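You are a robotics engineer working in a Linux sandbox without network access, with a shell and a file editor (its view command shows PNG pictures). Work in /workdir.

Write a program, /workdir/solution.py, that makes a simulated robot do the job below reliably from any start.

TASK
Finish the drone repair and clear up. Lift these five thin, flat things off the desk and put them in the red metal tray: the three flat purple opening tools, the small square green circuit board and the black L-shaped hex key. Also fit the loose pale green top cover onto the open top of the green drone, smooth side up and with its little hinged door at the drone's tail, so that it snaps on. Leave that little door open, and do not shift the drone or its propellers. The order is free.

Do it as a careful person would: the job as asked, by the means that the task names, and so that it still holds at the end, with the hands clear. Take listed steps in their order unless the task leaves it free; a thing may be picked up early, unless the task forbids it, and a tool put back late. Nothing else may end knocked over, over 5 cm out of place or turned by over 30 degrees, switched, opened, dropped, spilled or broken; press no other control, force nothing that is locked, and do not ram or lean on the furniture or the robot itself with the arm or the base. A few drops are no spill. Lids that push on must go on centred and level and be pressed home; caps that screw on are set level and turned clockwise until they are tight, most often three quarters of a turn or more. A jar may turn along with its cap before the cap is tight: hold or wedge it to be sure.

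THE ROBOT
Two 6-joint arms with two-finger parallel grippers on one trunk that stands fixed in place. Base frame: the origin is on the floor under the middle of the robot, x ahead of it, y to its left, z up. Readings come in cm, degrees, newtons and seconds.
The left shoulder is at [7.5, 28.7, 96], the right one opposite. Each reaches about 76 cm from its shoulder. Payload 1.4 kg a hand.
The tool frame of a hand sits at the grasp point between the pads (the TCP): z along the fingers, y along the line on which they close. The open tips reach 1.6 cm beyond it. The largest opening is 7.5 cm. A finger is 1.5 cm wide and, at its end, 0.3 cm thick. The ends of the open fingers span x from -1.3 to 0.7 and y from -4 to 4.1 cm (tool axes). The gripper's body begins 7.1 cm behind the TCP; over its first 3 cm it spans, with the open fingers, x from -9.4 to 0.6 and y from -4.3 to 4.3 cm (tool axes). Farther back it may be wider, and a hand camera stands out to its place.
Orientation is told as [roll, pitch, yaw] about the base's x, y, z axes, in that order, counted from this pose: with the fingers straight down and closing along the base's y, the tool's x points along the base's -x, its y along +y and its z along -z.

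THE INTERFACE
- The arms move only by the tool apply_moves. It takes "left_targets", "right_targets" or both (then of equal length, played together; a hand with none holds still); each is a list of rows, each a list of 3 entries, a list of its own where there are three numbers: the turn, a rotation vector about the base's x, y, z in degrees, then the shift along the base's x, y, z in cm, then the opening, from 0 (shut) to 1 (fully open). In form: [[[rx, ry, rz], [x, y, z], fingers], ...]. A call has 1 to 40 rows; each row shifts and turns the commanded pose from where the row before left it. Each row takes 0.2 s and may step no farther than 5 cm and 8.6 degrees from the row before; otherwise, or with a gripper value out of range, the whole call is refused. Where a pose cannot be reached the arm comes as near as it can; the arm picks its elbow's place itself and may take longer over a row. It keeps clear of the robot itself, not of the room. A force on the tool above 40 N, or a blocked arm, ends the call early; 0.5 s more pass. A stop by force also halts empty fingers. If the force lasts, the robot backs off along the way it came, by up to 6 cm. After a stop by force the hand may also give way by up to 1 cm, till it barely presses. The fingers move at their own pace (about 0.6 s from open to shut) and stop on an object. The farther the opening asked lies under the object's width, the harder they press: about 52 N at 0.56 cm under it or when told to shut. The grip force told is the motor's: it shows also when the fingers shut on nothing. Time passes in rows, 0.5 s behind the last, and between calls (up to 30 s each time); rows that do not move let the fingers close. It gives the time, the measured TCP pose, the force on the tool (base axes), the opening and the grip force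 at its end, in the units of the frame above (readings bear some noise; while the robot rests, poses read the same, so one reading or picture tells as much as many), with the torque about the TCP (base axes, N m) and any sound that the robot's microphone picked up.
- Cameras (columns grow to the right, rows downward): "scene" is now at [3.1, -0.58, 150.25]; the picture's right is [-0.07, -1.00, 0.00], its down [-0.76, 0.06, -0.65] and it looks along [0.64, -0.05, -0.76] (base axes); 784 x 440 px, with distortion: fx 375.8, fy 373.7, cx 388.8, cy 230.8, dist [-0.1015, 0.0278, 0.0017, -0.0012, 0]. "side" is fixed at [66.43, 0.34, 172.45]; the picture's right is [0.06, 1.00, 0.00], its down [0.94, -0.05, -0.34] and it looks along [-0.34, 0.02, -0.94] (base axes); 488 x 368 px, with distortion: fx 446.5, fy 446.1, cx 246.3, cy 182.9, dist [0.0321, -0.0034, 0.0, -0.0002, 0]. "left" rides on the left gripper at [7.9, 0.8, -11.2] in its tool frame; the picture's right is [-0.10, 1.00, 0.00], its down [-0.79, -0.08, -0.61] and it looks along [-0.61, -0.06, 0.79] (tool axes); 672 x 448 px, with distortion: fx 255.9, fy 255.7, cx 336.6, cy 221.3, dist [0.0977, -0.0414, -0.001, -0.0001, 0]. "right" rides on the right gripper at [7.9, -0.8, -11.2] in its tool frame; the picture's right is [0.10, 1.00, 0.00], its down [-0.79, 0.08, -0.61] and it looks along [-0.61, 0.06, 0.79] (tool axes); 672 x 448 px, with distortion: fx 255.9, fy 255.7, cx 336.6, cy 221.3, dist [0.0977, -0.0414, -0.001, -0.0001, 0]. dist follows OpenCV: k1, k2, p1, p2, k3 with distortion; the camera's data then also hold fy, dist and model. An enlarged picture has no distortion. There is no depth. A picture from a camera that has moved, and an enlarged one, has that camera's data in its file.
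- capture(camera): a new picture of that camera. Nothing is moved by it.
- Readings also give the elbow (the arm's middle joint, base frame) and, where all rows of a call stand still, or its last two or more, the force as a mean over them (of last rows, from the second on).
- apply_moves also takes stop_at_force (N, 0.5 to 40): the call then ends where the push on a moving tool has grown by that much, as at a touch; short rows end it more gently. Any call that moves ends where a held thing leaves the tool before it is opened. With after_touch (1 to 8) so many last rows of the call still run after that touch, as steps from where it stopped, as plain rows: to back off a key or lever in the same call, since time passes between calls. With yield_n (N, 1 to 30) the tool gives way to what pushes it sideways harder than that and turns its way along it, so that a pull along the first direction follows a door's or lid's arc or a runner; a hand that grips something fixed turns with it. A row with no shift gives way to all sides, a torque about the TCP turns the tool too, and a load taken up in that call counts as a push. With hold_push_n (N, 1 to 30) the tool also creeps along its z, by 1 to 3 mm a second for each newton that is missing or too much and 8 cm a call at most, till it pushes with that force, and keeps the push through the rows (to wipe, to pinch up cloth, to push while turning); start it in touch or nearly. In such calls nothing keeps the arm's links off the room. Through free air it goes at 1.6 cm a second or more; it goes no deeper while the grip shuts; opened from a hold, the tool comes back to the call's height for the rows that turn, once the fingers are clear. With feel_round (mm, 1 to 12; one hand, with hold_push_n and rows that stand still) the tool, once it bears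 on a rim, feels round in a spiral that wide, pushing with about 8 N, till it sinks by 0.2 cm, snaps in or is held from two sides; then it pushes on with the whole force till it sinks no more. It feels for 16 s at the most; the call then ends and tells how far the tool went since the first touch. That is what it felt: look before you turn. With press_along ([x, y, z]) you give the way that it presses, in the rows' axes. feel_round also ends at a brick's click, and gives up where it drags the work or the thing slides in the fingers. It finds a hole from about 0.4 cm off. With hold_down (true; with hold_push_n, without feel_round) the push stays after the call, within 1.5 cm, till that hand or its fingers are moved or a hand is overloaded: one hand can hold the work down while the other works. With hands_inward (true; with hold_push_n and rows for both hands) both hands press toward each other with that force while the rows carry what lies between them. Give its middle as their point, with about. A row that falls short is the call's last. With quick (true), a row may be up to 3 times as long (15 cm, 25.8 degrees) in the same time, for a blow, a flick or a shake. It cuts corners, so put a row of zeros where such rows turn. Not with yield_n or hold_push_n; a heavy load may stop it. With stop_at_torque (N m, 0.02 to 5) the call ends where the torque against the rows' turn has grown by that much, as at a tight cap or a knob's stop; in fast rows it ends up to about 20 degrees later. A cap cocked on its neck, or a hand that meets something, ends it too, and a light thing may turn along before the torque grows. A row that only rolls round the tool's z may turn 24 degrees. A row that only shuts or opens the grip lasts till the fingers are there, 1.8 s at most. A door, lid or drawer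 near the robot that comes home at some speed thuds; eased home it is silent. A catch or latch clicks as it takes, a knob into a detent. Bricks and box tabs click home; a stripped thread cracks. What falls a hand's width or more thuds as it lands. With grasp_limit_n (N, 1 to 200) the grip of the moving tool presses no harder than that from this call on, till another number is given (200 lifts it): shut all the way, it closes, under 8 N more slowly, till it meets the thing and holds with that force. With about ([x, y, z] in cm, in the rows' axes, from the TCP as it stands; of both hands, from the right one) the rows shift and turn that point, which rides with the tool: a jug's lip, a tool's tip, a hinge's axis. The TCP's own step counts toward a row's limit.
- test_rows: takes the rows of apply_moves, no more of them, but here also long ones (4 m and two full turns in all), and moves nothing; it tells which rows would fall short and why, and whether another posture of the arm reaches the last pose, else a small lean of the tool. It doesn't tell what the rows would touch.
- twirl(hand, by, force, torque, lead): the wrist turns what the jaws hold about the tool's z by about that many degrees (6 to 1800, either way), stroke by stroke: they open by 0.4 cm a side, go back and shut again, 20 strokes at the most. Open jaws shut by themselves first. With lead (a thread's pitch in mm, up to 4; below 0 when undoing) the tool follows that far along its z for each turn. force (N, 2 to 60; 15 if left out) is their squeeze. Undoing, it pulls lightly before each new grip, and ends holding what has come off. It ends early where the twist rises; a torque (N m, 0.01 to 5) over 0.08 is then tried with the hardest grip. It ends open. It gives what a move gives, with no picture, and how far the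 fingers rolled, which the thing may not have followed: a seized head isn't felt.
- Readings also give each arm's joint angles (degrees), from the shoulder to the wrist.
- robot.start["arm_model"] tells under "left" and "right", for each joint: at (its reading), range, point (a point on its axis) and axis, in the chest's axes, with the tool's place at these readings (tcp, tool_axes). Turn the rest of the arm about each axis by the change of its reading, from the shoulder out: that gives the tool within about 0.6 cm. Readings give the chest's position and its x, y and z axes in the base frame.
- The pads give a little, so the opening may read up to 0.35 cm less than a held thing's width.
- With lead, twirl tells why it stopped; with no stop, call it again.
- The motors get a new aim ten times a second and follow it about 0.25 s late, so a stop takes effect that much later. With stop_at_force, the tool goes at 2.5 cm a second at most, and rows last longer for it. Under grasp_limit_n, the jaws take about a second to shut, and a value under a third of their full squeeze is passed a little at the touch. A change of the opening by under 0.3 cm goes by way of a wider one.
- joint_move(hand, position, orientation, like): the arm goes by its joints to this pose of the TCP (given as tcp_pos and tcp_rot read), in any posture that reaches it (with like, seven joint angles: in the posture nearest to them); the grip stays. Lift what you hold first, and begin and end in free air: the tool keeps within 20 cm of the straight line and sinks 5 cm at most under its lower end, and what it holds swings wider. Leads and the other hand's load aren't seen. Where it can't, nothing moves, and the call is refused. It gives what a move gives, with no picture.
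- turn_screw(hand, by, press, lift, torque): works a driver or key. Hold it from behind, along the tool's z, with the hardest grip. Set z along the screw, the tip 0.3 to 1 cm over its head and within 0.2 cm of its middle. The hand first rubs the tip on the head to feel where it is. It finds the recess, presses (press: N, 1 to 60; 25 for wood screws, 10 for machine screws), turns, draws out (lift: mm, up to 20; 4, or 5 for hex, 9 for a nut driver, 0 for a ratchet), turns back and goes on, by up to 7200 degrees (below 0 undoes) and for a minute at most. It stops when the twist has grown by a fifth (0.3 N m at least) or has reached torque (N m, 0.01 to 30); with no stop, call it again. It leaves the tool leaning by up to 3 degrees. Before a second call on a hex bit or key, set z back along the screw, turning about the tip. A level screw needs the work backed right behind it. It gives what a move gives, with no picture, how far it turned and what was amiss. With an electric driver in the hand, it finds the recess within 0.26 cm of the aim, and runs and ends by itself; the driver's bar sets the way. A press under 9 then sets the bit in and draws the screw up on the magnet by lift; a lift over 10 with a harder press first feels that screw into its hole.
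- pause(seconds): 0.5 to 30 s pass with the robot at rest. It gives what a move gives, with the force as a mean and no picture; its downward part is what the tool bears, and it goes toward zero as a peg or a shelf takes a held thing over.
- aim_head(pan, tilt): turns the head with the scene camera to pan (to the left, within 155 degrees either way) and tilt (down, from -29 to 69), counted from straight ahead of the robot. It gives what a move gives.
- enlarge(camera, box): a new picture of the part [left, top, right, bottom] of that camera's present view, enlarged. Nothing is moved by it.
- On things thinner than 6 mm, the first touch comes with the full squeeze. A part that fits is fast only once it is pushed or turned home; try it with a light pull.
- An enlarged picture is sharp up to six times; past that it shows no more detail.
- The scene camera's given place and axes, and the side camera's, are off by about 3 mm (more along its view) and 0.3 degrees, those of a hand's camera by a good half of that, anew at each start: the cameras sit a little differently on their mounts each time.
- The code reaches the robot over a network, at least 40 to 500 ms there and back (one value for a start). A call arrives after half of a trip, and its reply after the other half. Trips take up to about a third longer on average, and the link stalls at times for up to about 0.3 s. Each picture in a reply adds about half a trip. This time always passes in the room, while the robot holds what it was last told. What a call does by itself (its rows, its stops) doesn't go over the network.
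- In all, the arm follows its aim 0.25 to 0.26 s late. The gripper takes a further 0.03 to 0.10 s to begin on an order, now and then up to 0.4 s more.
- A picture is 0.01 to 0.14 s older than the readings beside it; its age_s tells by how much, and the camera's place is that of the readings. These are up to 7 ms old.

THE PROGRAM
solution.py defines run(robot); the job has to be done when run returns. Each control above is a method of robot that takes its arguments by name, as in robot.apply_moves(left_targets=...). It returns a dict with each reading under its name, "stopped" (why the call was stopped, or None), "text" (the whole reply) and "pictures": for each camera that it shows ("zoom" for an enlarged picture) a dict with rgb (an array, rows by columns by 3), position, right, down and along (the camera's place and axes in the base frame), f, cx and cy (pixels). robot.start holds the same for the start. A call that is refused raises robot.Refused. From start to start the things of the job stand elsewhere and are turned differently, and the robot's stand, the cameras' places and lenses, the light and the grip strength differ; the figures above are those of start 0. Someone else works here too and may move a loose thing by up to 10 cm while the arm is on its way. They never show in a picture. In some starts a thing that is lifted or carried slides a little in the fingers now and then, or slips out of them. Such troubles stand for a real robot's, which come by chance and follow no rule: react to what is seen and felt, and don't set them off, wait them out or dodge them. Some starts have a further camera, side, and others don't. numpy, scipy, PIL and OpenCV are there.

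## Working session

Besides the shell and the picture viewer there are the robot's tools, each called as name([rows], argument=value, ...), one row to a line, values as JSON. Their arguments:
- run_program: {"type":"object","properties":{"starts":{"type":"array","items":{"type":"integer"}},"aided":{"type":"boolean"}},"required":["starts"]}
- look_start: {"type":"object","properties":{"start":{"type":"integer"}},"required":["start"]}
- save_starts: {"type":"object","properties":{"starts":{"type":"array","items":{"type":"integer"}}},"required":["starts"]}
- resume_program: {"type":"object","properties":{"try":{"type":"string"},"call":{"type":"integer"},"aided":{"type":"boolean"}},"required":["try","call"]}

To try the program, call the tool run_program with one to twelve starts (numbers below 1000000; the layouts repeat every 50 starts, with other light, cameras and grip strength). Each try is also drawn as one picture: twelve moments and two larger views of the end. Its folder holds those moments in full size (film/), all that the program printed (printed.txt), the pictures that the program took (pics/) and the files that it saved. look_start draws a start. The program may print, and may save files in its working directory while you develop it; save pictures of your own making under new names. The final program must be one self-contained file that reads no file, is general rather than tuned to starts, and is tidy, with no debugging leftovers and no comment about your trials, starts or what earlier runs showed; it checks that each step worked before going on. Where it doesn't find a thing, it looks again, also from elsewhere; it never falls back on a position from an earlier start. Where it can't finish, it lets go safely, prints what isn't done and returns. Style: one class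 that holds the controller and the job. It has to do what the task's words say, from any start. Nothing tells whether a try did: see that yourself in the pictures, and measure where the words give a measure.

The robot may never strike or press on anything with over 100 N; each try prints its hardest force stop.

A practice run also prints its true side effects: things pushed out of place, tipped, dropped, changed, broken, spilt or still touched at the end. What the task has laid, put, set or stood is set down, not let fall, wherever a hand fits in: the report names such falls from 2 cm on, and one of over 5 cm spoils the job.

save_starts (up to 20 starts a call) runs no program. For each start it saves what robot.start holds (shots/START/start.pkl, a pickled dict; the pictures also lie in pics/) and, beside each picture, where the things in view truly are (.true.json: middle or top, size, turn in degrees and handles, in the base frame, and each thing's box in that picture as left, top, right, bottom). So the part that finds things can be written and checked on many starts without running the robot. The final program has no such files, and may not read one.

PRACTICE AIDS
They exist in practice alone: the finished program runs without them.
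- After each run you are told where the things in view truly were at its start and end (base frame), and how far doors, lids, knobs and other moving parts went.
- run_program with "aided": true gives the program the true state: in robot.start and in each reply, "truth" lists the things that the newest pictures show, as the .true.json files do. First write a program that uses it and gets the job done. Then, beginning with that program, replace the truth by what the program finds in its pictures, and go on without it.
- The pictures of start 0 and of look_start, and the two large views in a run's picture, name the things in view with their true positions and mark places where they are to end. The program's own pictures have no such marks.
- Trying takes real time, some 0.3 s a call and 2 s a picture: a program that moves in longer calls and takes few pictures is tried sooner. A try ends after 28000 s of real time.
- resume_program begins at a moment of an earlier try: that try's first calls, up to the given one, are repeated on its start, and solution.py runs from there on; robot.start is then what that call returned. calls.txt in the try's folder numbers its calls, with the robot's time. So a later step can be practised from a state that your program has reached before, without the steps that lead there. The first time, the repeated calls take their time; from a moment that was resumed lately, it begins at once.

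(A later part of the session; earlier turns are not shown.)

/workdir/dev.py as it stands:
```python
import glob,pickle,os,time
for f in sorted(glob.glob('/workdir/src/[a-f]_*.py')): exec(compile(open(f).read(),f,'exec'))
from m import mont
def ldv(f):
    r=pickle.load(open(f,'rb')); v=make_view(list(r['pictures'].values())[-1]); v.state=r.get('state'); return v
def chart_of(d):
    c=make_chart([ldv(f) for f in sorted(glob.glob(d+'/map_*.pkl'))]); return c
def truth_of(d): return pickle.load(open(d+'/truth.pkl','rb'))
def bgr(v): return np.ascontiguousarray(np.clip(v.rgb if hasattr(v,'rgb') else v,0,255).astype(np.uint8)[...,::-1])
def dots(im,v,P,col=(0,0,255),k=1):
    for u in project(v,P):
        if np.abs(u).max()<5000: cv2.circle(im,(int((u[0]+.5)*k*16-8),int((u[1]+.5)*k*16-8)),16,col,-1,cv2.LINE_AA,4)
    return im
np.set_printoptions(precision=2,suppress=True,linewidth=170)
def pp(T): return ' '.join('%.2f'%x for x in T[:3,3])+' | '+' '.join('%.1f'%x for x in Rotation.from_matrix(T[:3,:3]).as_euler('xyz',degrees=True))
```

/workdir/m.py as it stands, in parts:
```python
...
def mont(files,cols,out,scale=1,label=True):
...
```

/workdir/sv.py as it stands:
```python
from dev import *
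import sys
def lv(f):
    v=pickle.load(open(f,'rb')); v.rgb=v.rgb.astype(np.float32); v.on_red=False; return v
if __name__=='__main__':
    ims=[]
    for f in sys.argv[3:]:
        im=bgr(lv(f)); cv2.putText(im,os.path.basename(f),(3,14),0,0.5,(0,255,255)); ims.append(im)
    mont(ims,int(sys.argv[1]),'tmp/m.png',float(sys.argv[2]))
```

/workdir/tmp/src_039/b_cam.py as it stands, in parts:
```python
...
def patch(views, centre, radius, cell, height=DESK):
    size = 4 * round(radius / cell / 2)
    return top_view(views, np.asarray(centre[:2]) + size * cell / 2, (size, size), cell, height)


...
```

```bash
cd /workdir && sed -n 1,380p src/g_job.py
```

```text
# ---------------------------------------------------------------- the job

PLAY = np.array([0.23, 0.8, 0.45, 0.27, 0.26, 0.33])       # how far friction lets each joint trail
PARK = {"left": pose((20, 47, 100), DOWN), "right": pose((20, -47, 100), DOWN)}
OTHER = {"left": "right", "right": "left"}
SEAT = pose((0.86, -0.06, 3.33), euler("xyz", (-1.2, -2.4, -0.2)))     # of the cover on the drone
NEAR_SEAT = 0.9                                            # from farther off, pressing would only jam it
PRESS = 1.3                                                # how far the fingertips aim below what they rest on
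TRIES = 8


class DroneRepair:
    """Drives the two arms and does the job. A step that fails raises RuntimeError and is tried anew."""

    def __init__(self, robot):
        self.robot = robot
        self.state = robot.start
        self.models = {hand: make_arm(robot.start, hand) for hand in PARK}     # as the readings have them
        self.arms = dict(self.models)                          # as the cameras have them
        self.sightings = {hand: [] for hand in PARK}
        self.error = {hand: np.zeros(6) for hand in PARK}      # what the arms above leave unexplained
        self.lag = {hand: np.zeros(6) for hand in PARK}        # commanded less read joint angles
        self.gain = {}                                         # of the hands' cameras
        self.opening = {hand: FULL_OPENING for hand in PARK}
        self.held = None                                       # hand, name, width, and hold: its pose in the tool frame
        self.chart = self.edge = self.clutter = self.drone = self.tray = None
        self.loose = {}                                        # poses of the things still to move
        self.glimpses = {}                                     # where those that are not found may have been seen
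        self.homes = {}                                        # where each last lay on the desk
        self.holds = {name: [] for name in THINGS}             # how the hands have taken hold of each so far
        self.stowed = {}                                       # poses in the tray's frame
        self.snapped = False                                   # the cover was heard to snap on
        self.seated = False                                    # and was seen in its place
        self.presses_left = 0                                  # before the cover is taken off and laid on anew
        self.failures = dict.fromkeys(THINGS, 0)

    def note(self, *a):
        pass

    # ------------------------------------------------------------ moving

    def ask(self, control, **arguments):
        reply = getattr(self.robot, control)(**arguments)
        for sound in re.findall("snap|pop", str(reply.get("heard"))):
            self.snapped = sound == "snap"
        return reply

    def reading(self, hand):
        return pose(self.state[hand + "_tcp_pos"], euler("xyz", self.state[hand + "_tcp_rot"]) @ DOWN)

    def joints(self, hand):
        model = self.models[hand]
        return solve(model, self.reading(hand), np.array(self.state[hand + "_joint angles"])[model.used], -30)[0][0]

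    def tool(self, hand):
        return nudged(forward(self.arms[hand], self.joints(hand))[0][0], self.error[hand])

    def width(self, hand):
        return self.state[hand + "_grip_width"]

    def send(self, hand, poses, **options):
        """Shift the commanded pose by the steps between some poses."""
        rows = []
        for before, after in zip(poses, poses[1:]):
            step = difference(after, before)
            count = max(1, int(np.ceil(max(np.linalg.norm(step[:3]) / 4.9, np.linalg.norm(step[3:]) / 8.4))))
            rows += [[(step[3:] / count).tolist(), (step[:3] / count).tolist(), self.opening[hand] / FULL_OPENING]] * count
        for first in range(0, len(rows), 40):
            self.state = self.ask("apply_moves", **{hand + "_targets": rows[first:first + 40]}, **options)
            if self.state["stopped"]:
                self.lag[hand] = np.zeros(6)
                if "left the tool" in self.state["stopped"]:
                    self.held = None
                raise RuntimeError(f"the {hand} arm {self.state['stopped']}")

    def follow(self, hand, path, touch=False):
        """Run through rows of joint angles, leading each joint by as much as it trails."""
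        start, lag = self.joints(hand), self.lag[hand]
        commands, reached = [start + lag], start
        for joints in path:
            moving = np.abs(joints - reached) > 0.06
            lag = np.where(moving, np.sign(joints - reached) * PLAY, lag)
            reached = np.where(moving, joints, reached)
            commands.append(reached + lag)
        self.send(hand, forward(self.models[hand], np.array(commands))[0])
        end = self.joints(hand)
        trailing = commands[-1] - end
        free = np.where(np.abs(end - start) > 3 * PLAY, lag, trailing.clip(-1.3 * PLAY, 1.3 * PLAY))
        self.lag[hand] = trailing if touch else free

    def route_to(self, hand, goal, pace):
        return route(self.arms[hand], self.joints(hand), nudged(goal, -self.error[hand]), pace)

    def line(self, hand, goal, pace=2.5, touch=False):
        self.follow(hand, self.route_to(hand, goal, pace), touch)
        if np.linalg.norm(difference(goal, self.tool(hand))[:3]) > 3:
            raise RuntimeError(f"the {hand} hand has fallen short")

    def settle(self, hand, goal, tolerance=0.1):
        for _ in range(3):
            self.line(hand, goal, 1.0)
            if distance(goal, self.tool(hand)) < tolerance:
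                break

    def lower(self, hand, goal, height):
        """Line up over a pose, then sink to a height above it."""
        above = raised(goal, max(self.tool(hand)[2, 3] - goal[2, 3], height))
        if np.linalg.norm(difference(above, self.tool(hand))) > 0.3:
            self.line(hand, above)
        self.settle(hand, raised(goal, height), 0.15)

    def shove(self, hand, shift):
        """Shift the command itself, for a hand that bears on something and does not follow freely."""
        command = pose(shift) @ forward(self.models[hand], self.joints(hand) + self.lag[hand])[0][0]
        self.send(hand, [pose(share * shift) for share in np.linspace(0, 1, 3 + int(1.5 * np.linalg.norm(shift)))])
        self.lag[hand] = solve(self.models[hand], command, self.joints(hand), -30)[0][0] - self.joints(hand)

    def drag(self, hand, shift):
        """Move along the desk, keeping up the push on it. Gives how far the hand went."""
        start, done = self.tool(hand)[:3, 3], np.zeros(3)
        for _ in range(3):
            if (shift - done) @ shift > 0.4 * np.linalg.norm(shift):
                self.shove(hand, shift - done)
                done = (self.tool(hand)[:3, 3] - start) * (1, 1, 0)
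        return done

    def rise(self, hand, height):
        self.line(hand, raised(self.tool(hand), height), 1.5)

    def safe_level(self, hand, goal, opening=0, gently=False):
        """The height at which a hand passes over all that is on its way to a pose; the drone gets a wide berth."""
        points = gripper_points(self.width(hand), max(self.width(hand), opening))
        if self.held:
            points = np.r_[points, apply(self.held.hold, THINGS[self.held.name].body)]
        margin, drone_margin = (0.6, 0.7) if gently else (1.1, 2.2)
        ceiling = np.max([*ceilings(self.relief(), [margin]), *ceilings(drone_relief(self.drone), [drone_margin])], 0)
        tools = forward(self.arms[hand], self.route_to(hand, goal, 1.0))[0]
        tools = np.array([nudged(tool, self.error[hand]) for tool in tools])
        return (tools[:, 2, 3] + lifts_needed([ceiling.clip(DESK + 1.5)], tools, points)).max()

    def travel(self, hand, goal, opening=None, gently=False):
        """Move to a pose, or as far above it as is safe."""
        self.get_bearings(hand)
        self.park(OTHER[hand])
        opening = opening or self.opening[hand]
        level = self.safe_level(hand, goal, opening, gently)
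        for _ in range(2):
            if level > self.tool(hand)[2, 3] + 0.3:
                self.rise(hand, level - self.tool(hand)[2, 3])
        if level > self.tool(hand)[2, 3] + 0.9:
            raise RuntimeError(f"the {hand} hand does not get high enough")
        self.opening[hand] = opening
        self.line(hand, raised(goal, max(0, level - goal[2, 3])), 1.0 if gently else 2.5 if self.held else 3.5)

    def get_bearings(self, hand):
        """Before a hand first comes near anything, it learns from high up where it truly is."""
        if not self.sightings[hand]:
            self.park(OTHER[hand])
            self.line(hand, over(self.arms[hand], np.array([self.edge + 14, PARK[hand][1, 3] / 2, DESK + 11])), 3.5)
            self.look(hand)

    def park(self, hand):
        if distance(PARK[hand], self.tool(hand)) > 8:
            if self.tool(hand)[2, 3] < DESK + 9:
                self.rise(hand, DESK + 9.5 - self.tool(hand)[2, 3])
            self.opening[hand] = FULL_OPENING
            self.line(hand, PARK[hand], 4)

    def grip(self, hand, opening, **options):
        self.opening[hand] = float(np.clip(opening, 0, FULL_OPENING))
        self.send(hand, [np.eye(4)] * 2, **options)

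    # ------------------------------------------------------------ looking

    def picture(self, camera):
        return make_view(self.ask("capture", camera=camera)["pictures"][camera])

    def survey(self):
        """Map the desk with the head camera."""
        for hand in PARK:
            self.park(hand)
        self.state = self.ask("aim_head", pan=0, tilt=58)
        whole, tiles = self.picture("scene"), []
        for span, middle in product(((25, 48), (46, 72)), (-41, -14, 14, 41)):
            pixels = project(whole, [(x, middle + side, DESK) for x in span for side in (-15, 15)])
            pixels = pixels.clip(0, whole.rgb.shape[1::-1])
            box = [int(value) for value in (*pixels.min(0), *pixels.max(0))]
            tiles.append(make_view(self.ask("enlarge", camera="scene", box=box)["pictures"]["zoom"]))
        self.chart = make_chart(tiles)
        self.edge, self.clutter = study_desk(self.chart)
        depths = MAP_CORNER[0] - MAP_CELL * np.arange(MAP_SHAPE[0]) - self.edge
        self.chart.hidden[(depths < -3) | (depths > 31)] = 1   # off the desk, or out of reach

    def look(self, hand):
        """Take a picture with a hand, and learn from it where the hand truly is."""
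        for stride in (32, 20):
            view = self.picture(hand)
            mount = inverse(self.reading(hand)) @ view.pose
            view.pose = self.tool(hand) @ mount
            found = locate(view, self.chart, stride)
            if found:
                view.pose, self.gain[hand] = found
                tool, joints = view.pose @ inverse(mount), self.joints(hand)
                self.sightings[hand].append((joints, tool))
                self.arms[hand] = calibrated(self.models[hand], self.sightings[hand])
                self.error[hand] = difference(tool, forward(self.arms[hand], joints)[0][0])
                break
            self.note('UNLOCATED', stride)
            self.state = self.ask("pause", seconds=1)
        if not self.sightings[hand]:
            raise RuntimeError(f"the {hand} camera does not recognise the desk")
        view.rgb *= self.gain[hand]
        return hiding(view, gripper_solids(self.tool(hand), self.width(hand)))

    def without_others(self, view, name, colour=None):
        """The view with the other things, or those of one colour, blanked out, so that none is taken for this one."""
        places = {**self.loose, **{other: self.tray @ place for other, place in self.stowed.items()}}
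        return hiding(view, [apply(raised(place, height), THINGS[other].body * 1.05) for other, place in places.items()
                             if other != name and colour in (None, THINGS[other].colour) for height in (0, 0.4)])

    def spot(self, hand, name):
        """Find a loose thing afresh with the hand that hovers over it. Gives how far off it was."""
        view, expected = outside_tray(self.without_others(self.look(hand), name), self.tray), self.loose[name]
        if np.mean(sample(np.float32(view.hidden), project(view, apply(expected, THINGS[name].body))) == 0) < 0.35:
            self.note('spot hidden', name)
            return 0                                           # hidden from here; the last sighting stands
        place, score = fit_thing(name, view, expected)
        if score < 0.7:
            other = find_thing(name, view, expected[:3, 3], 17, expected[2, 3] - DESK)
            place, score = other if other[1] > max(score + 0.1, 0.7) else (place, score)
        self.note('spot', name, score, place)
        if score < 0.55:
            raise RuntimeError(f"the {name} is no longer where it was")
        self.loose[name] = place
        return np.linalg.norm(apply(place, THINGS[name].body) - apply(expected, THINGS[name].body), axis=1).max()

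    def check_hold(self):
        """Look at the thing in the hand, and note how it lies in the fingers."""
        held = self.held
        view, tool = self.look(held.hand), self.tool(held.hand)
        if self.width(held.hand) < max(0.12, held.width - 0.7):
            raise RuntimeError(f"the {held.name} has slipped")
        alone = view if held.name == "cover" else self.without_others(view, held.name)
        place, score = fit_thing(held.name, alone, tool @ held.hold)
        if score < 0.5:
            slips = [pose((along, 0, 0), euler("y", droop)) for along in (-0.8, 0, 0.8) for droop in (-10, 0, 10)]
            fits = [fit_thing(held.name, alone, tool @ slip @ held.hold) for slip in slips]
            place, score = better((place, score), *[fit for fit in fits if fit[1] > score + 0.2])
        self.note('hold', held.name, score, inverse(tool @ held.hold) @ place)
        if score > (0.4 if held.name == "cover" else 0.6):
            held.hold = inverse(tool) @ place
        elif held.name == "cover":
            raise RuntimeError("the cover is not seen in the fingers")
        return view

    def missing(self):
        return [name for name in THINGS if name not in self.stowed and not (name == "cover" and self.seated)]

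    def find_on_desk(self, name, view, centres, radius):
        """The best match for a thing outside the tray; the cover may also lie on the drone."""
        view = self.without_others(outside_tray(view, self.tray), name)
        if name == "cover":
            place, score = find_cover(view, self.drone[:3, 3], 14, SEAT[2, 3]) if self.holds[name] else (None, 0)
            fit = place, 1.3 * score                           # its edge shows less against the drone
        else:
            view, fit = hiding(view, [apply(self.drone, slab((-6, 7), (-3, 3), (1, 3.5), 2))]), (None, 0)
        for centre in centres:
            if fit[1] < 0.8:
                fit = better(fit, find_thing(name, view, centre, radius))
        if name == "cover" and self.holds[name] and fit[1] < 0.55:
            fit = better(fit, find_cover(view, centres[0], radius, 2, fit_fallen_cover))
        return fit

    def take_stock(self):
        """Find the tray, the drone and whatever is still to be moved; once nothing is, look for all five again."""
        self.survey()
        self.tray = self.find_large("tray", find_tray, "right", 0)
        if self.holds["cover"]:                                # by now it may hide the drone's rim
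            self.drone = better((self.drone, 0.55), find_drone(self.chart, (47, 15), 32))[0]
        else:
            self.drone = self.find_large("drone", find_drone, "left", 15)
        self.loose, self.glimpses = {}, {}
        areas = {name: [(49, 22), (49, -24)][::1 if name == "cover" else -1] for name in self.missing() or self.stowed}
        fits = {name: self.find_on_desk(name, self.chart, areas[name], 33) for name in areas}
        for name in sorted(fits, key=lambda name: -fits[name][1]):
            place, score = fits[name]
            if score and any(np.linalg.norm((place - other)[:2, 3]) < 4 for other in self.loose.values()):
                place, score = self.find_on_desk(name, self.chart, areas[name], 33)
            self.note('stock', name, score, place)
            if score > (0.75 if name in self.stowed else THINGS[name].sure):
                self.loose[name] = place
                self.stowed.pop(name, None)
            elif score > 0.3 and place[0, 3] < self.edge + 25 and abs(place[1, 3]) < 45:
                self.glimpses[name] = [place[:3, 3]]

    def find_large(self, name, finder, hand, middle):
        """Find the tray or the drone on the map or, failing that, with a hand high above the desk."""
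        place, score = finder(self.chart, (47, middle), 32)
        for point in (place[:3, 3], (42, middle, DESK), (52, middle, DESK)):
            if score < 0.55:
                self.line(hand, over(self.arms[hand], np.add(point, (0, 0, 14))), 3.5)
                place, score = finder(self.look(hand), point, 20)
        self.note('stock', name, score, place)
        if score < 0.55:
            raise RuntimeError(f"the {name} is not in sight")
        self.park(hand)
        return place

    def search(self, name):
        """Look with the hands for a thing that the head saw only in part or not at all."""
        tray = self.tray[:3, 3]
        points = [tray] * bool(self.holds[name]) + self.glimpses.get(name, []) + [tray + (7, 0, 0)]
        points += [np.array([self.edge + 13, y, DESK]) for y in (-20, 20, -38, 38, 0)]
        for point, turn in product(points, (0, -70, 70)):
            hand = "right" if point[1] < 10 else "left"
            goal = over(self.arms[hand], point + (0, 0, 7), turn)
            if not solve(self.arms[hand], goal)[1][0]:
                continue
            self.travel(hand, goal, FULL_OPENING)
            view = self.look(hand)
            place, score = self.find_on_desk(name, view, [point], 18)
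            self.note('search', name, score, place)
            if score > THINGS[name].sure:
                self.loose[name] = place
                return
            if name != "cover" and self.holds[name] and self.search_tray(name, view):
                return
        raise RuntimeError(f"the {name} is nowhere to be seen")

    def search_tray(self, name, view):
        """Whether a thing is in the tray, beside those known to be there."""
        for other, place in self.stowed.items():
            place, score = fit_thing(other, inside_tray(view, self.tray), self.tray @ place)
            if score > 0.5:
                self.stowed[other] = inverse(self.tray) @ place
        return self.seen_in_tray(name, self.without_others(view, name, THINGS[name].colour))

    def seen_in_tray(self, name, view, expected=None):
        """Whether the view shows a thing in the tray; if so, it counts as stowed."""
        view, level = inside_tray(view, self.tray), TRAY_FLOOR + self.pile().max() / 2
        place, score = (None, 0) if expected is None else fit_thing(name, view, laid_flat(expected, DESK + level))
        if score < 0.5:
            place, score = better((place, score), find_thing(name, view, self.tray[:3, 3], 9, level))
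        self.note('in tray', name, score, place if expected is None else inverse(expected) @ place)
        if score > (0.5 if expected is None else 0.35) and in_tray(self.tray, place[:3, 3]):
            self.stowed[name] = inverse(self.tray) @ place
        return name in self.stowed

    def relief(self, without=None, body=True):
        """The heights of all that stands on the desk."""
        things = [relief_of(apply(raised(place, THINGS[name].height), THINGS[name].body * (1, 1, 0.4)), 0.3)
                  for name, place in self.loose.items() if name != without]
        walls = relief_of(np.vstack(tray_walls(self.tray)), 0.2)
        return np.max([self.clutter, drone_relief(self.drone, body), walls, *things], 0)

    def pile(self):
        """The heights of what lies in the tray."""
        pile = np.zeros_like(self.clutter)
        for name, place in self.stowed.items():
            body = apply(self.tray @ place, THINGS[name].body)
            body[:, 2] = DESK + pile[cells_of(body)].max() + THINGS[name].height
            pile = np.maximum(pile, relief_of(body, 0.4))
        return pile

    # ------------------------------------------------------------ picking up

    def pinches(self, hand, name, place):
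        levels = ceilings(self.relief(name, body=on_desk(place)))
        return pinch_options(name, place, self.arms[hand], levels, self.edge, self.holds[name])

    def plan_for_tray(self, hand, name, place):
        """The pinch that also lets the thing be laid in the tray most easily."""
        options, best = self.pinches(hand, name, place), SimpleNamespace(total=np.inf)
        if not options:
            return None
        levels, pile, berths = ceilings(self.relief(name)), self.pile(), berths_in(self.tray, self.arms[hand], step=1.2)
        for option in options[:30]:
            if option.cost + 1.5 > best.total:
```

```bash
cd /workdir && sed -n 381,740p src/g_job.py
```

```text
                break
            cost, end = best_berth(name, option.hold, option.width, berths, self.tray, levels, pile)
            if option.cost + cost < best.total:
                best = changed(option, end=end, total=option.cost + cost)
        return best if best.total < np.inf else None

    def plan_for_drone(self, hand, name, place, turns=(30, -30, 60, -60)):
        """The pinch that also lets the cover be set on the drone most easily, or else be laid down to better purpose."""
        options, arm = self.pinches(hand, name, place), self.arms[hand]
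        hemmed_in = tightness(ceilings(self.relief(name)), [place], THINGS[name].body)[0] > MARGIN_COSTS[2]
        if not options or on_desk(place) and hemmed_in:
            return None
        levels = ceilings(self.relief(name, body=False))
        points = gripper_points(options[0].width, options[0].width + RELEASE)

        def cheapest(goals):
            choices = [(option, goal @ inverse(option.hold), option.cost + cost) for goal, cost in goals for option in options]
            ends = np.array([end for _, end, _ in choices])
            costs = strain(arm, ends) + 2 * tightness(levels, ends, points) + [cost for _, _, cost in choices]
            option, end, _ = choices[costs.argmin()]
            return changed(option, end=end, total=costs.min()) if costs.min() < np.inf else None

        if not on_desk(place):
            return cheapest([(self.homes[name], 0)])
        seats = [(self.drone @ SEAT @ pose((0, 0, 0.045 * abs(roll)), euler("x", roll)), (roll / 1.4) ** 2)
                 for roll in (0, 2.5, -2.5, 5, -5)]           # a slight lean lengthens the reach
        plan = cheapest(seats)
        for turned in (place @ flat_pose(0, 0, turn, 0) for turn in turns):
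            if not plan and self.plan_for_drone(hand, name, turned, ()):
                plan = cheapest([(turned, 0)])
        return plan

    def plan_slide(self, hand, name, planner):
        """The slide after which the thing is most easily pinched; failing that, one that brings it some way out."""
        place, ranked = self.loose[name], []
        for slide in slide_options(name, place, self.arms[hand], self.relief(name), self.edge, self.holds[name],
                                   slide_headings(name, place, self.drone)):
            pinch = min([option.cost for option in self.pinches(hand, name, pose(slide.shift) @ place)], default=np.inf)
            ranked.append((slide.cost + 0.15 * np.linalg.norm(slide.shift) - slide.gain + min(pinch, 10), pinch < np.inf, slide))
        ranked.sort(key=lambda entry: entry[0])
        freeing = (slide for _, free, slide in ranked if free and planner(hand, name, pose(slide.shift) @ place))
        return next(chain(freeing, (slide for _, _, slide in ranked if slide.gain > 1)), None)

    def plan(self, name):
        """How to pinch a thing or, where it is hemmed in, how to slide it; with the nearer hand if that can."""
        place, planner = self.loose[name], self.plan_for_drone if name == "cover" else self.plan_for_tray
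        for hand in ("left", "right") if name == "cover" or place[1, 3] > 20 else ("right", "left"):
            self.get_bearings(hand)
            plan = planner(hand, name, place) or on_desk(place) and self.plan_slide(hand, name, planner)
            if plan:
                self.note('plan', name, hand, plan)
                return changed(plan, hand=hand, place=place)
        raise RuntimeError(f"there is no way to get at the {name}")

    def aim(self, name, plan):
        """The plan's tool pose, moved in the desk's plane to where the thing is now seen."""
        moved = self.loose[name] @ inverse(plan.place)
        goal = apply(moved, plan.tool[:3, 3] - (0, 0, TIP))
        return pose((*goal[:2], plan.tool[2, 3]), euler("z", yaw_of(moved)) @ plan.tool[:3, :3])

    def fetch(self, name):
        """Pick a thing up, first drawing it into the open if need be. Gives the plan that was used."""
        for _ in range(8):
            plan = self.plan(name)
            hand = plan.hand
            self.travel(hand, raised(plan.tool, HOVER), FULL_OPENING)
            if self.spot(hand, name) > 0.8:
                continue
            self.grip(hand, plan.opening)
            self.lower(hand, self.aim(name, plan), 2.0)
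            if self.spot(hand, name) > 0.8:
                self.rise(hand, HOVER - 2.0)
                continue
            goal = self.aim(name, plan)
            self.holds[name].append(plan.hold)
            if on_desk(self.loose[name]):
                self.homes[name] = laid_flat(self.loose[name], DESK)
            self.settle(hand, raised(goal, 1.0))
            if plan.shift is None:
                self.pinch(name, plan, goal)
                return plan
            self.slide(name, plan, goal)
        raise RuntimeError(f"the {name} could not be brought within the fingers")

    def slide(self, name, plan, goal):
        hand, shift = plan.hand, plan.shift
        if plan.cage:                                          # barely on the desk, whose friction would twist the hand
            self.line(hand, raised(goal, -0.2), 0.5, touch=True)
            self.grip(hand, plan.cage)
            self.line(hand, pose(shift) @ raised(goal, -0.2), 0.5, touch=True)
            self.grip(hand, plan.opening)
        else:
            self.line(hand, raised(goal, -PRESS), 0.5, touch=True)
            shift = self.drag(hand, shift)
        self.loose[name] = pose(shift) @ self.loose[name]
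        self.withdraw(hand, HOVER)
        self.spot(hand, name)
        if name == "cover":
            self.inspect_drone(hand)

    def pinch(self, name, plan, goal):
        hand = plan.hand
        self.line(hand, raised(goal, -PRESS if on_desk(self.loose[name]) else 0.1), 0.5, touch=True)
        self.note('touch', name, self.tool(hand), 'F', self.state[hand + '_force'])
        self.grip(hand, 0, grasp_limit_n=25)
        self.note('shut', name, self.width(hand), self.tool(hand), 'F', self.state[hand + '_force'])
        if not max(0.12, plan.width - 0.7) < self.width(hand) < plan.width + 0.35:
            self.grip(hand, plan.opening)
            raise RuntimeError(f"the fingers missed the {name}")
        if name == "cover" and self.snapped:
            self.grip(hand, plan.opening)
            raise RuntimeError("the cover has snapped on under the fingers")
        hold = plan.hold.copy()                                # the fingers centre and align what they close on
        hold[[0, 2], 3] = (inverse(self.tool(hand)) @ self.aim(name, plan) @ hold)[[0, 2], 3]
        place = self.loose.pop(name)
        self.held = SimpleNamespace(hand=hand, name=name, width=plan.width, hold=hold)
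        self.check_hold()
        if not on_desk(place):
            self.lift_off_drone()
        elif place[0, 3] < self.edge + 4:                      # away from the desk's edge before it goes up
            self.travel(hand, pose((3, 0, 1.8)) @ self.tool(hand))
        self.rise(hand, max(0.5, plan.tool[2, 3] + HOVER - self.tool(hand)[2, 3]))
        self.check_hold()

    def release(self):
        hand, self.held = self.held.hand, None
        self.grip(hand, self.width(hand) + RELEASE)
        self.withdraw(hand, HOVER)

    def withdraw(self, hand, height):
        """Rise, and open the fingers where they have room."""
        self.rise(hand, height)
        self.travel(hand, self.tool(hand), FULL_OPENING)

    def put_back(self):
        """Lay the thing in the hand where it last lay on the desk."""
        hand, name = self.held.hand, self.held.name
        if self.width(hand) > 0.12 and not (name == "cover" and self.snapped):
            goal = self.homes[name] @ inverse(self.held.hold)
            self.travel(hand, raised(goal, 2))
            self.look(hand)
            self.lower(hand, goal, 0.2)
            self.loose[name] = self.homes[name]
        self.release()

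    # ------------------------------------------------------------ the tray

    def stow(self, name):
        plan = self.fetch(name)
        hand = plan.hand
        self.travel(hand, self.short_of_drone(hand, raised(plan.end, 2.5)))
        self.check_tray()
        berths = berths_in(self.tray, self.arms[hand], heading_of(plan.end, 90) - 90 + np.array([-8, 0, 8]), 0.6)
        cost, goal = best_berth(name, self.held.hold, plan.width, berths, self.tray, ceilings(self.relief()), self.pile())
        self.note('berth', cost, goal)
        if cost == np.inf:
            raise RuntimeError(f"the {name} does not fit into the tray as it is held")
        self.travel(hand, raised(goal, 2.0), gently=True)
        self.note('gently', self.tool(hand) @ self.held.hold)
        self.lower(hand, goal, 2.0)
        self.check_tray()
        self.lower(hand, goal, 0.2)
        place = self.tool(hand) @ self.held.hold
        self.release()
        if not self.seen_in_tray(name, self.look(hand), place):
            raise RuntimeError(f"the {name} is not seen in the tray")

    def short_of_drone(self, hand, goal):
        """A place to stop at or before a pose, to which a thing can be carried low instead of over the propellers."""
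        away = (self.tray - self.drone)[:3, 3] * (1, 1, 0)
        stops = [(gap, pose(gap * away / np.linalg.norm(away)) @ goal) for gap in (0, 1.5, 3, 4.5, 6)]
        stops = [(gap, stop) for gap, stop in stops if not gap or solve(self.arms[hand], stop)[1][0]]
        return min(stops, key=lambda entry: self.safe_level(hand, entry[1]) + 0.1 * entry[0])[1]

    def check_tray(self):
        tray, score = fit_tray(self.check_hold(), self.tray)
        self.note('tray', score, inverse(self.tray) @ tray)
        if score < 0.4:
            raise RuntimeError("the tray is no longer where it was")
        self.tray = tray

    # ------------------------------------------------------------ the cover

    def fit_cover(self):
        if self.holds["cover"] and not self.snapped:
            self.examine_cover("left")
        if not on_desk(self.loose["cover"]):
            near = distance(self.drone @ SEAT, self.loose["cover"]) < NEAR_SEAT
            if (near or self.snapped) and self.press_cover("left"):
                return
            self.fetch("cover")
            self.put_back()
        self.inspect_drone("left")
        plan = self.fetch("cover")
        if on_desk(plan.end @ plan.hold):                      # it lay the wrong way for the drone
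            self.homes["cover"] = plan.end @ plan.hold
            self.put_back()
            plan = self.fetch("cover")
        hand, seat = plan.hand, plan.end @ plan.hold
        if on_desk(seat):
            raise RuntimeError("the cover cannot be brought to the drone as it is held")
        self.presses_left = 2
        self.travel(hand, raised(seat @ inverse(self.held.hold), 3))
        self.check_drone()
        self.lower(hand, seat @ inverse(self.held.hold), 1.6)
        self.check_drone()
        self.creep(hand, seat @ inverse(self.held.hold))
        if self.tool(hand)[2, 2] < -0.95:                      # slanting fingers would shove the drone along
            self.push_home(hand, 0.8)
        self.release()
        if not self.press_cover(hand):
            raise RuntimeError("the cover has not snapped on")

    def examine_cover(self, hand):
        """Find how the cover has come to lie."""
        self.travel(hand, over(self.arms[hand], apply(raised(self.loose["cover"], HOVER + 2), (-1, 0, 0))), FULL_OPENING)
        place, score = fit_fallen_cover([self.chart, self.look(hand)], self.loose["cover"])
        self.note('examined', score, place, inverse(self.drone @ SEAT) @ place)
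        if score < 0.35:
            raise RuntimeError("the cover is no longer where it was")
        self.loose["cover"] = place

    def look_past_cover(self):
        view = self.check_hold()
        return hiding(view, [apply(self.tool(self.held.hand) @ self.held.hold, THINGS["cover"].body)])

    def check_drone(self):
        shown = arms_shown(self.look_past_cover(), self.drone)
        self.note('arms', shown)
        if shown < 0.4:
            raise RuntimeError("the drone is no longer where it was")

    def lift_off_drone(self):
        """Raise the cover a little, and let go again if the fingers have caught the drone too."""
        hand = self.held.hand
        start = self.tool(hand)
        self.rise(hand, 1.2)
        view = self.look_past_cover()
        self.note('lifted', arms_shown(view, raised(self.drone, 1.2)), arms_shown(view, self.drone))
        if arms_shown(view, raised(self.drone, 1.2)) > arms_shown(view, self.drone):
            self.creep(hand, start)
            self.release()
            raise RuntimeError("the drone came up with its cover")

    def creep(self, hand, goal):
        """Sink to a pose in small steps, steering all the while; a joint that had to turn back would stick."""
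        self.line(hand, raised(goal, 1.0), 0.5)
        for _ in range(12):
            *aside, below = (goal - self.tool(hand))[:3, 3]
            centred = np.linalg.norm(aside) < 0.15
            if self.snapped or below > (-0.15 if centred else 0.1):
                break
            self.shove(hand, np.r_[np.clip(0.6 * np.array(aside), -0.2, 0.2), -0.2 if centred or below < -0.6 else -0.05])

    def inspect_drone(self, hand):
        self.travel(hand, over(self.arms[hand], self.drone[:3, 3] + (0, 0, 9)), FULL_OPENING)
        drone, score = fit_drone([self.look(hand)], self.drone, NEARLY_LEVEL)
        self.note('drone', score, drone)
        if score < 0.5:
            raise RuntimeError("the drone is no longer where it was")
        self.drone = drone

    def push_home(self, hand, depth, shift=None):
        """Push down little by little until the cover snaps, by so much at the most; and rub it along, if told to."""
        start = self.tool(hand)[:3, 3]
        for _ in range(round(depth / 0.2)):
            rest = np.zeros(3) if shift is None else (start + shift - self.tool(hand)[:3, 3]) * (1, 1, 0)
            if not self.snapped:
                self.shove(hand, np.clip(0.7 * rest, -0.25, 0.25) - (0, 0, 0.2))
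                self.note('down', self.snapped, (self.tool(hand)[:3, 3] - start) @ self.drone[:3, :3])

    def press_cover(self, hand):
        """Whether the cover is fast in its seat; if it only lies there, it is first pressed home from above."""
        seat, middle = self.drone @ SEAT, (-0.3, 0, 1.2)
        self.travel(hand, over(self.arms[hand], apply(raised(seat, HOVER - 1), middle)))
        place = self.cover_on_drone(hand)
        while not self.snapped and self.presses_left and distance(seat, place) < NEAR_SEAT:
            self.presses_left -= 1
            shift = (apply(seat, middle) - apply(place, middle)) * (1, 1, 0)
            self.grip(hand, 1.5)
            self.lower(hand, over(self.arms[hand], apply(seat, middle) - shift), 0.5)
            self.push_home(hand, 0.8)
            self.push_home(hand, 1.6, shift)
            self.withdraw(hand, HOVER - 1)
            place = self.cover_on_drone(hand)
        self.seated = self.snapped and distance(seat, place) < 1.2
        return self.seated

    def cover_on_drone(self, hand):
        """Where the cover is seen to lie on the drone."""
        view, seat = self.look(hand), self.drone @ SEAT
        place, score = better(*[fit_cover([view], seat @ pose(shift), NEARLY_LEVEL)
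                                for shift in ((0, 0, 0), (0.5, 0, 0), (-0.5, 0, 0), (0, 0.5, 0), (0, -0.5, 0))])
        self.note('seated', score, self.snapped, inverse(seat) @ place)
        if score < 0.35:
            raise RuntimeError("the cover is not seen on the drone")
        return place

    # ------------------------------------------------------------ the whole job

    def next_thing(self):
        """A thing that has slipped is sought at once. Next come those in the open, to make room for the others."""
        def difficulty(name):
            if name not in self.loose:
                return self.failures[name] // 2, -1 if self.holds[name] else 3
            return self.failures[name] // 2, 2 if name == "cover" else int(not self.pinches("right", name, self.loose[name]))

        return min((name for name in self.missing() if self.failures[name] < TRIES), key=difficulty, default=None)

    def work(self):
        """Deal with one thing after another."""
        while name := self.next_thing():
            self.failures[name] += 1
            if name not in self.loose:
                self.failures[name] += 2
                self.search(name)
            if name == "cover":
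                self.fit_cover()
            elif name in self.loose:
                self.stow(name)
            self.loose.pop(name, None)

    def clear_hands(self):
        """Let go safely of whatever is held, and take both hands out of the way."""
        for _ in range(3):
            try:
                if self.held:
                    self.put_back()
                for hand in PARK:
                    self.park(hand)
                return
            except (RuntimeError, self.robot.Refused) as setback:
                print("Setback:", setback)

    def run(self):
        for _ in range(3 * TRIES):
            try:
                self.take_stock()
                if not self.next_thing():
                    break
                self.work()
            except (RuntimeError, self.robot.Refused) as setback:
                print("Setback:", setback)
                self.note('SETBACK', setback)
            finally:
                self.clear_hands()
        for name in self.missing():
            print(f"Not done: the {name} is not", "on the drone." if name == "cover" else "in the tray.")
        if not self.missing():
            print("Done: the five things are in the tray and the cover is on the drone.")


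def run(robot):
    DroneRepair(robot).run()
```

```bash
cd /workdir && ls runs/045_start66 runs/045_start66/film; ls runs/045_start66/pics | tail -40 | tr '\n' ' '; cat t22.py | head -30
```

```text
runs/045_start66:
calls.txt
chart00.v
chart19.v
chart38.v
chart48.v
chart71.v
film
film.png
l01.v
l02.v
l03.v
l04.v
l05.v
l06.v
l07.v
l08.v
l09.v
l10.v
l11.v
l12.v
l13.v
l14.v
l15.v
l16.v
l17.v
l18.v
l19.v
l20.v
l21.v
l22.v
l23.v
l24.v
l25.v
l26.v
l27.v
l28.v
l29.v
l30.v
l31.v
l32.v
l33.v
l34.v
l35.v
l36.v
l37.v
l38.v
l39.v
l40.v
l41.v
l42.v
l43.v
l44.v
l45.v
l46.v
l47.v
l48.v
l49.v
l50.v
l51.v
l52.v
l53.v
l54.v
l55.v
l56.v
l57.v
l58.v
l59.v
l60.v
l61.v
l62.v
l63.v
l64.v
l65.v
l66.v
l67.v
l68.v
l69.v
l70.v
l71.v
log.txt
pics
printed.txt
solution.py

runs/045_start66/film:
00_0s.png
01_47s.png
02_74s.png
03_103s.png
04_132s.png
05_174s.png
06_244s.png
07_307s.png
08_380s.png
09_473s.png
10_587s.png
11_681s.png
340_left.json 340_left.png 344_left.json 344_left.png 357_left.json 357_left.png 371_left.json 371_left.png 375_right.json 375_right.png 381_right.json 381_right.png 387_right.json 387_right.png 389_right.json 389_right.png 391_right.json 391_right.png 397_right.json 397_right.png 405_right.json 405_right.png 409_scene.json 409_scene.png 410_zoom.json 410_zoom.png 411_zoom.json 411_zoom.png 412_zoom.json 412_zoom.png 413_zoom.json 413_zoom.png 414_zoom.json 414_zoom.png 415_zoom.json 415_zoom.png 416_zoom.json 416_zoom.png 417_zoom.json 417_zoom.png # looks with tray and drone drawn where they are believed to be: t22.py cols scale run n...
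from sv import *
import sys
ims=[]
for n in sys.argv[4:]:
    v=lv(f'runs/{sys.argv[3]}/l{int(n):02d}.v'); im=bgr(255*(v.rgb/255).clip(0,1)**0.8)
    dots(im,v,apply(v.tray,trace(TRAY_RIM,0.6)[0]),(255,255,0)); dots(im,v,apply(v.drone,trace(DRONE_RIM+DRONE_ARMS+DRONE_BLADES,0.6)[0]),(0,0,255))
    if v.held: dots(im,v,apply(v.tool@v.held['hold'],THINGS[v.held['name']].body),(0,255,255))
    cv2.putText(im,n,(3,24),0,0.9,(0,255,255),2); ims.append(im)
mont(ims,int(sys.argv[1]),'tmp/m.png',float(sys.argv[2]))
```

```bash
cd /workdir && python - <<'E'
import cv2,glob,numpy as np
fs=sorted(glob.glob('runs/045_start66/pics/*_zoom.png'))
print([f.split('/')[-1][:3] for f in fs])
E
cat sv.py | head -40
```

```text
['006', '007', '008', '009', '010', '011', '012', '013', '117', '118', '119', '120', '121', '122', '123', '124', '225', '226', '227', '228', '229', '230', '231', '232', '282', '283', '284', '285', '286', '287', '288', '289', '410', '411', '412', '413', '414', '415', '416', '417']
from dev import *
import sys
def lv(f):
    v=pickle.load(open(f,'rb')); v.rgb=v.rgb.astype(np.float32); v.on_red=False; return v
if __name__=='__main__':
    ims=[]
    for f in sys.argv[3:]:
        im=bgr(lv(f)); cv2.putText(im,os.path.basename(f),(3,14),0,0.5,(0,255,255)); ims.append(im)
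    mont(ims,int(sys.argv[1]),'tmp/m.png',float(sys.argv[2]))
```

```bash
cd /workdir && cat src/a_head.py src/b_cam.py
```

```text
"""Fit the top cover on the drone and clear five flat things from the desk into the red tray.

The head camera maps the desk. The hands find their true pose on that map by the
grain of the wood, which makes up for the error in the joints' readings.
Lengths are in cm, angles in degrees, and poses are 4 x 4 matrices.
"""
import re
from itertools import chain, product
from types import SimpleNamespace

import cv2
import numpy as np
from scipy.ndimage import gaussian_filter1d
from scipy.optimize import least_squares, minimize
from scipy.spatial.transform import Rotation

DESK = 75.0                                   # height of the desk
MAP_CORNER = np.array([74.0, 58.0])           # far left corner of the map
MAP_SHAPE = (1000, 2320)
MAP_CELL = 0.05
WOOD = np.array([140.0, 115.0, 85.0])         # the colour that the desk is balanced to
DOWN = np.diag([-1.0, 1.0, -1.0])             # tool axes with the fingers straight down


def changed(record, **fields):
    return SimpleNamespace(**{**vars(record), **fields})


# ---------------------------------------------------------------- poses

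def pose(position=(0, 0, 0), turn=np.eye(3)):
    matrix = np.eye(4)
    matrix[:3, :3], matrix[:3, 3] = turn, position
    return matrix


def euler(axes, angles):
    return Rotation.from_euler(axes, angles, degrees=True).as_matrix()


def flat_pose(x, y, yaw, z=DESK):
    return pose((x, y, z), euler("z", yaw))


def apply(matrix, points):
    return np.asarray(points, float) @ matrix[:3, :3].T + matrix[:3, 3]


def inverse(matrix):
    return pose(-matrix[:3, :3].T @ matrix[:3, 3], matrix[:3, :3].T)


def turn_vector(turn):
    return Rotation.from_matrix(turn).as_rotvec(degrees=True)


def yaw_of(matrix):
    return np.degrees(np.arctan2(matrix[1, 0], matrix[0, 0]))


def wrap(angle, period=360):
    return (angle + period / 2) % period - period / 2


def nudged(matrix, step):
    """The pose shifted by step[:3] and turned by step[3:] about its own origin."""
    turn = Rotation.from_rotvec(step[3:], degrees=True).as_matrix()
    return pose(matrix[:3, 3] + step[:3], turn @ matrix[:3, :3])


def raised(matrix, height):
    return pose((0, 0, height)) @ matrix


def difference(goal, now):
    """The step that nudged() needs to get from now to goal."""
    return np.r_[goal[:3, 3] - now[:3, 3], turn_vector(goal[:3, :3] @ now[:3, :3].T)]


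def distance(goal, now):
    """How far apart two poses are, ten degrees counting as a cm."""
    return np.linalg.norm(difference(goal, now) * [1, 1, 1, 0.1, 0.1, 0.1])


# ---------------------------------------------------------------- cameras

def make_view(picture):
    axes = Rotation.from_matrix(np.array([picture["right"], picture["down"], picture["along"]]).T)
    lens = np.array([[picture["f"], 0, picture["cx"]],
                     [0, picture.get("fy", picture["f"]), picture["cy"]], [0, 0, 1.0]])
    return SimpleNamespace(rgb=np.asarray(picture["rgb"], np.float32), lens=lens, hidden=None, on_red=False,
                           pose=pose(picture["position"], axes.as_matrix()),
                           dist=np.array(picture.get("dist", np.zeros(5)), float))


def project(view, points):
    local = apply(inverse(view.pose), points)
    depth = np.maximum(local[..., 2], 1e-3)
    x, y = local[..., 0] / depth, local[..., 1] / depth
    k1, k2, p1, p2 = view.dist[:4]
    r2 = np.minimum(x * x + y * y, 2.6)
    radial = 1 + k1 * r2 + k2 * r2 * r2
    x, y = (x * radial + 2 * p1 * x * y + p2 * (r2 + 2 * x * x),
            y * radial + p1 * (r2 + 2 * y * y) + 2 * p2 * x * y)
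    return np.stack([view.lens[0, 0] * x + view.lens[0, 2], view.lens[1, 1] * y + view.lens[1, 2]], -1)


def sight_lines(view, pixels):
    flat = cv2.undistortPoints(np.asarray(pixels, float).reshape(-1, 1, 2), view.lens, view.dist)
    return np.c_[flat.reshape(-1, 2), np.ones(len(flat))]


def on_plane(camera, lines, height=DESK):
    rays = lines @ camera[:3, :3].T
    return camera[:3, 3] + rays * ((height - camera[2, 3]) / rays[:, 2])[:, None]


def to_world(view, pixels, height=DESK):
    return on_plane(view.pose, sight_lines(view, pixels), height)


def top_view(views, corner, shape, cell, height=DESK):
    """Views from one place, redrawn as one that looks straight down; far is up and left is left."""
    eye = views[0].pose[:3, 3]
    focal = (eye[2] - height) / cell
    lens = np.array([[focal, 0, (corner[1] - eye[1]) / cell], [0, focal, (corner[0] - eye[0]) / cell], [0, 0, 1]])
    rows, columns = np.meshgrid(np.arange(1.5, shape[0], 4), np.arange(1.5, shape[1], 4), indexing="ij")
    grid = np.stack([corner[0] - cell * rows, corner[1] - cell * columns, np.full_like(rows, height)], -1)
    total, weights = np.zeros((*shape, 3), np.float32), np.zeros(shape, np.float32)
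    for view in views:
        source = cv2.resize(project(view, grid).astype(np.float32), shape[::-1])
        u, v = source[..., 0], source[..., 1]
        high, wide = view.rgb.shape[:2]
        weight = np.clip(np.minimum(np.minimum(u, wide - 2 - u), np.minimum(v, high - 2 - v)) - 1, 0, 40) ** 2
        if view.hidden is not None:
            weight *= cv2.remap(view.hidden, source, None, cv2.INTER_NEAREST) == 0
        total += cv2.remap(view.rgb, source, None, cv2.INTER_CUBIC) * weight[..., None]
        weights += weight
    rgb = np.maximum(total / np.maximum(weights, 1e-6)[..., None], 0)
    return SimpleNamespace(rgb=rgb, seen=weights > 0, lens=lens, dist=np.zeros(5), cell=cell, hidden=None,
                           on_red=False, pose=pose(eye, [[0, -1, 0], [-1, 0, 0], [0, 0, -1]]))


def patch(views, centre, radius, cell, height=DESK):
    size = 4 * round(radius / cell / 2)
    return top_view(views, np.asarray(centre[:2]) + size * cell / 2, (size, size), cell, height)


def sample(image, pixels):
    pixels = np.asarray(pixels, np.float32)
    values = cv2.remap(image, pixels.reshape(len(pixels), -1, 2), None, cv2.INTER_LINEAR, borderValue=np.nan)
    return values.reshape(pixels.shape[:-1] + image.shape[2:])


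def hiding(view, solids):
    """A copy of the view in which convex solids, given by points, are blanked out."""
    hidden = np.zeros(view.rgb.shape[:2], np.uint8) if view.hidden is None else view.hidden.copy()
    for solid in solids:
        pixels = project(view, solid).clip(-9000, 9000).round().astype(np.int32)
        cv2.fillConvexPoly(hidden, cv2.convexHull(pixels), 1)
    return changed(view, hidden=hidden)


def grain(rgb):
    grey = np.log(cv2.cvtColor(rgb, cv2.COLOR_RGB2GRAY) + 8)
    return np.clip(cv2.GaussianBlur(grey, (0, 0), 1.0) - cv2.GaussianBlur(grey, (0, 0), 4), -0.1, 0.1)


def match_grain(view, chart, search, stride, half=24):
    """Pairs of pixels in the view and places on the desk that show the same grain."""
    ahead = to_world(view, [[view.lens[0, 2], view.lens[1, 2] * 0.7]])[0]
    top = patch([view], ahead, 18, MAP_CELL)
    texture = grain(top.rgb)
    offset = np.round(project(chart, to_world(top, [[0, 0]]))[0]).astype(int)
    here, there = [], []
    for row in range(half + 4, len(texture) - half - 4, stride):
        for column in range(half + 4, len(texture) - half - 4, stride):
            box = np.s_[row - half:row + half, column - half:column + half]
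            u, v = offset + (column, row) - half - search
            reach = 2 * (half + search)
            window = chart.grain[max(v, 0):max(v + reach, 0), max(u, 0):max(u + reach, 0)]
            if not top.seen[box].all() or min(window.shape) < 2 * half + 4:
                continue
            score = cv2.matchTemplate(window, texture[box], cv2.TM_CCOEFF_NORMED)
            _, best, _, (i, j) = cv2.minMaxLoc(score)
            if best > 0.3 and 0 < j < score.shape[0] - 1 and 0 < i < score.shape[1] - 1:
                sides = np.array([[score[j, i - 1], score[j - 1, i]], [score[j, i + 1], score[j + 1, i]]])
                fine = 0.5 * (sides[0] - sides[1]) / (sides.sum(0) - 2 * best - 1e-9)
                u, v = max(u, 0) + i + half, max(v, 0) + j + half
                if chart.bare[v, u]:
                    there.append(fine + (u, v))
                    here.append((column, row))
    if len(here) < 8:
        return np.zeros((0, 2)), np.zeros((0, 3))
    return project(view, to_world(top, here)), to_world(chart, there)


def locate(view, chart, stride, searches=((60, 0.15), (6, 0.05))):
    """The view's true pose and the gain that matches its colours to the map, or None."""
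    guess, view = view.pose, changed(view)
    for search, tolerance in searches:
        pixels, places = match_grain(view, chart, search, stride)
        good = np.zeros(0, bool)
        if len(pixels):
            lines = sight_lines(view, pixels)
            good = cv2.findHomography(lines[:, :2], places[:, :2], cv2.RANSAC, tolerance, maxIters=5000)[1].ravel() > 0
        if good.sum() < 14:
            return None
        start = view.pose
        fit = least_squares(lambda step: (on_plane(nudged(start, step), lines[good]) - places[good])[:, :2].ravel(),
                            np.zeros(6), loss="soft_l1", f_scale=0.02)
        view.pose = nudged(start, fit.x)
    if fit.fun.std() > 0.04 or np.linalg.norm(difference(view.pose, guess)[3:]) > 10:
        return None
    ratio = sample(chart.rgb, project(chart, places[good])) / (sample(view.rgb, pixels[good]) + 1)
    return view.pose, np.nanmedian(ratio, axis=0).astype(np.float32)


def make_chart(views):
    chart = top_view(views, MAP_CORNER, MAP_SHAPE, MAP_CELL)
    chart.rgb *= (WOOD / np.median(chart.rgb[340:660:4, ::4].reshape(-1, 3), axis=0)).astype(np.float32)
    chart.grain = grain(chart.rgb)
    chart.bare = cv2.blur(np.float32(colours(chart.rgb)["wood"]), (48, 48)) > 0.5
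    chart.hidden = cv2.dilate(np.uint8(~chart.seen), np.ones((5, 5)))
    return chart
```

```bash
cd /workdir && cat > t60.py <<'E'
from sv import *
import sys
run=sys.argv[1]; cx,cy,r=map(float,sys.argv[2:5]); ims=[]
for n in sys.argv[5:]:
    v=lv(f'runs/{run}/chart{n}.v'); v.hidden=None
    p=patch([v],(cx,cy),r,0.06,78.5); im=bgr(p); cv2.putText(im,n,(3,24),0,0.9,(0,255,255),2); ims.append(im)
mont(ims,3,'tmp/m.png',1.0)
E
python t60.py 045_start66 43 18 16 38 48 71
```

```text
(no output)
```

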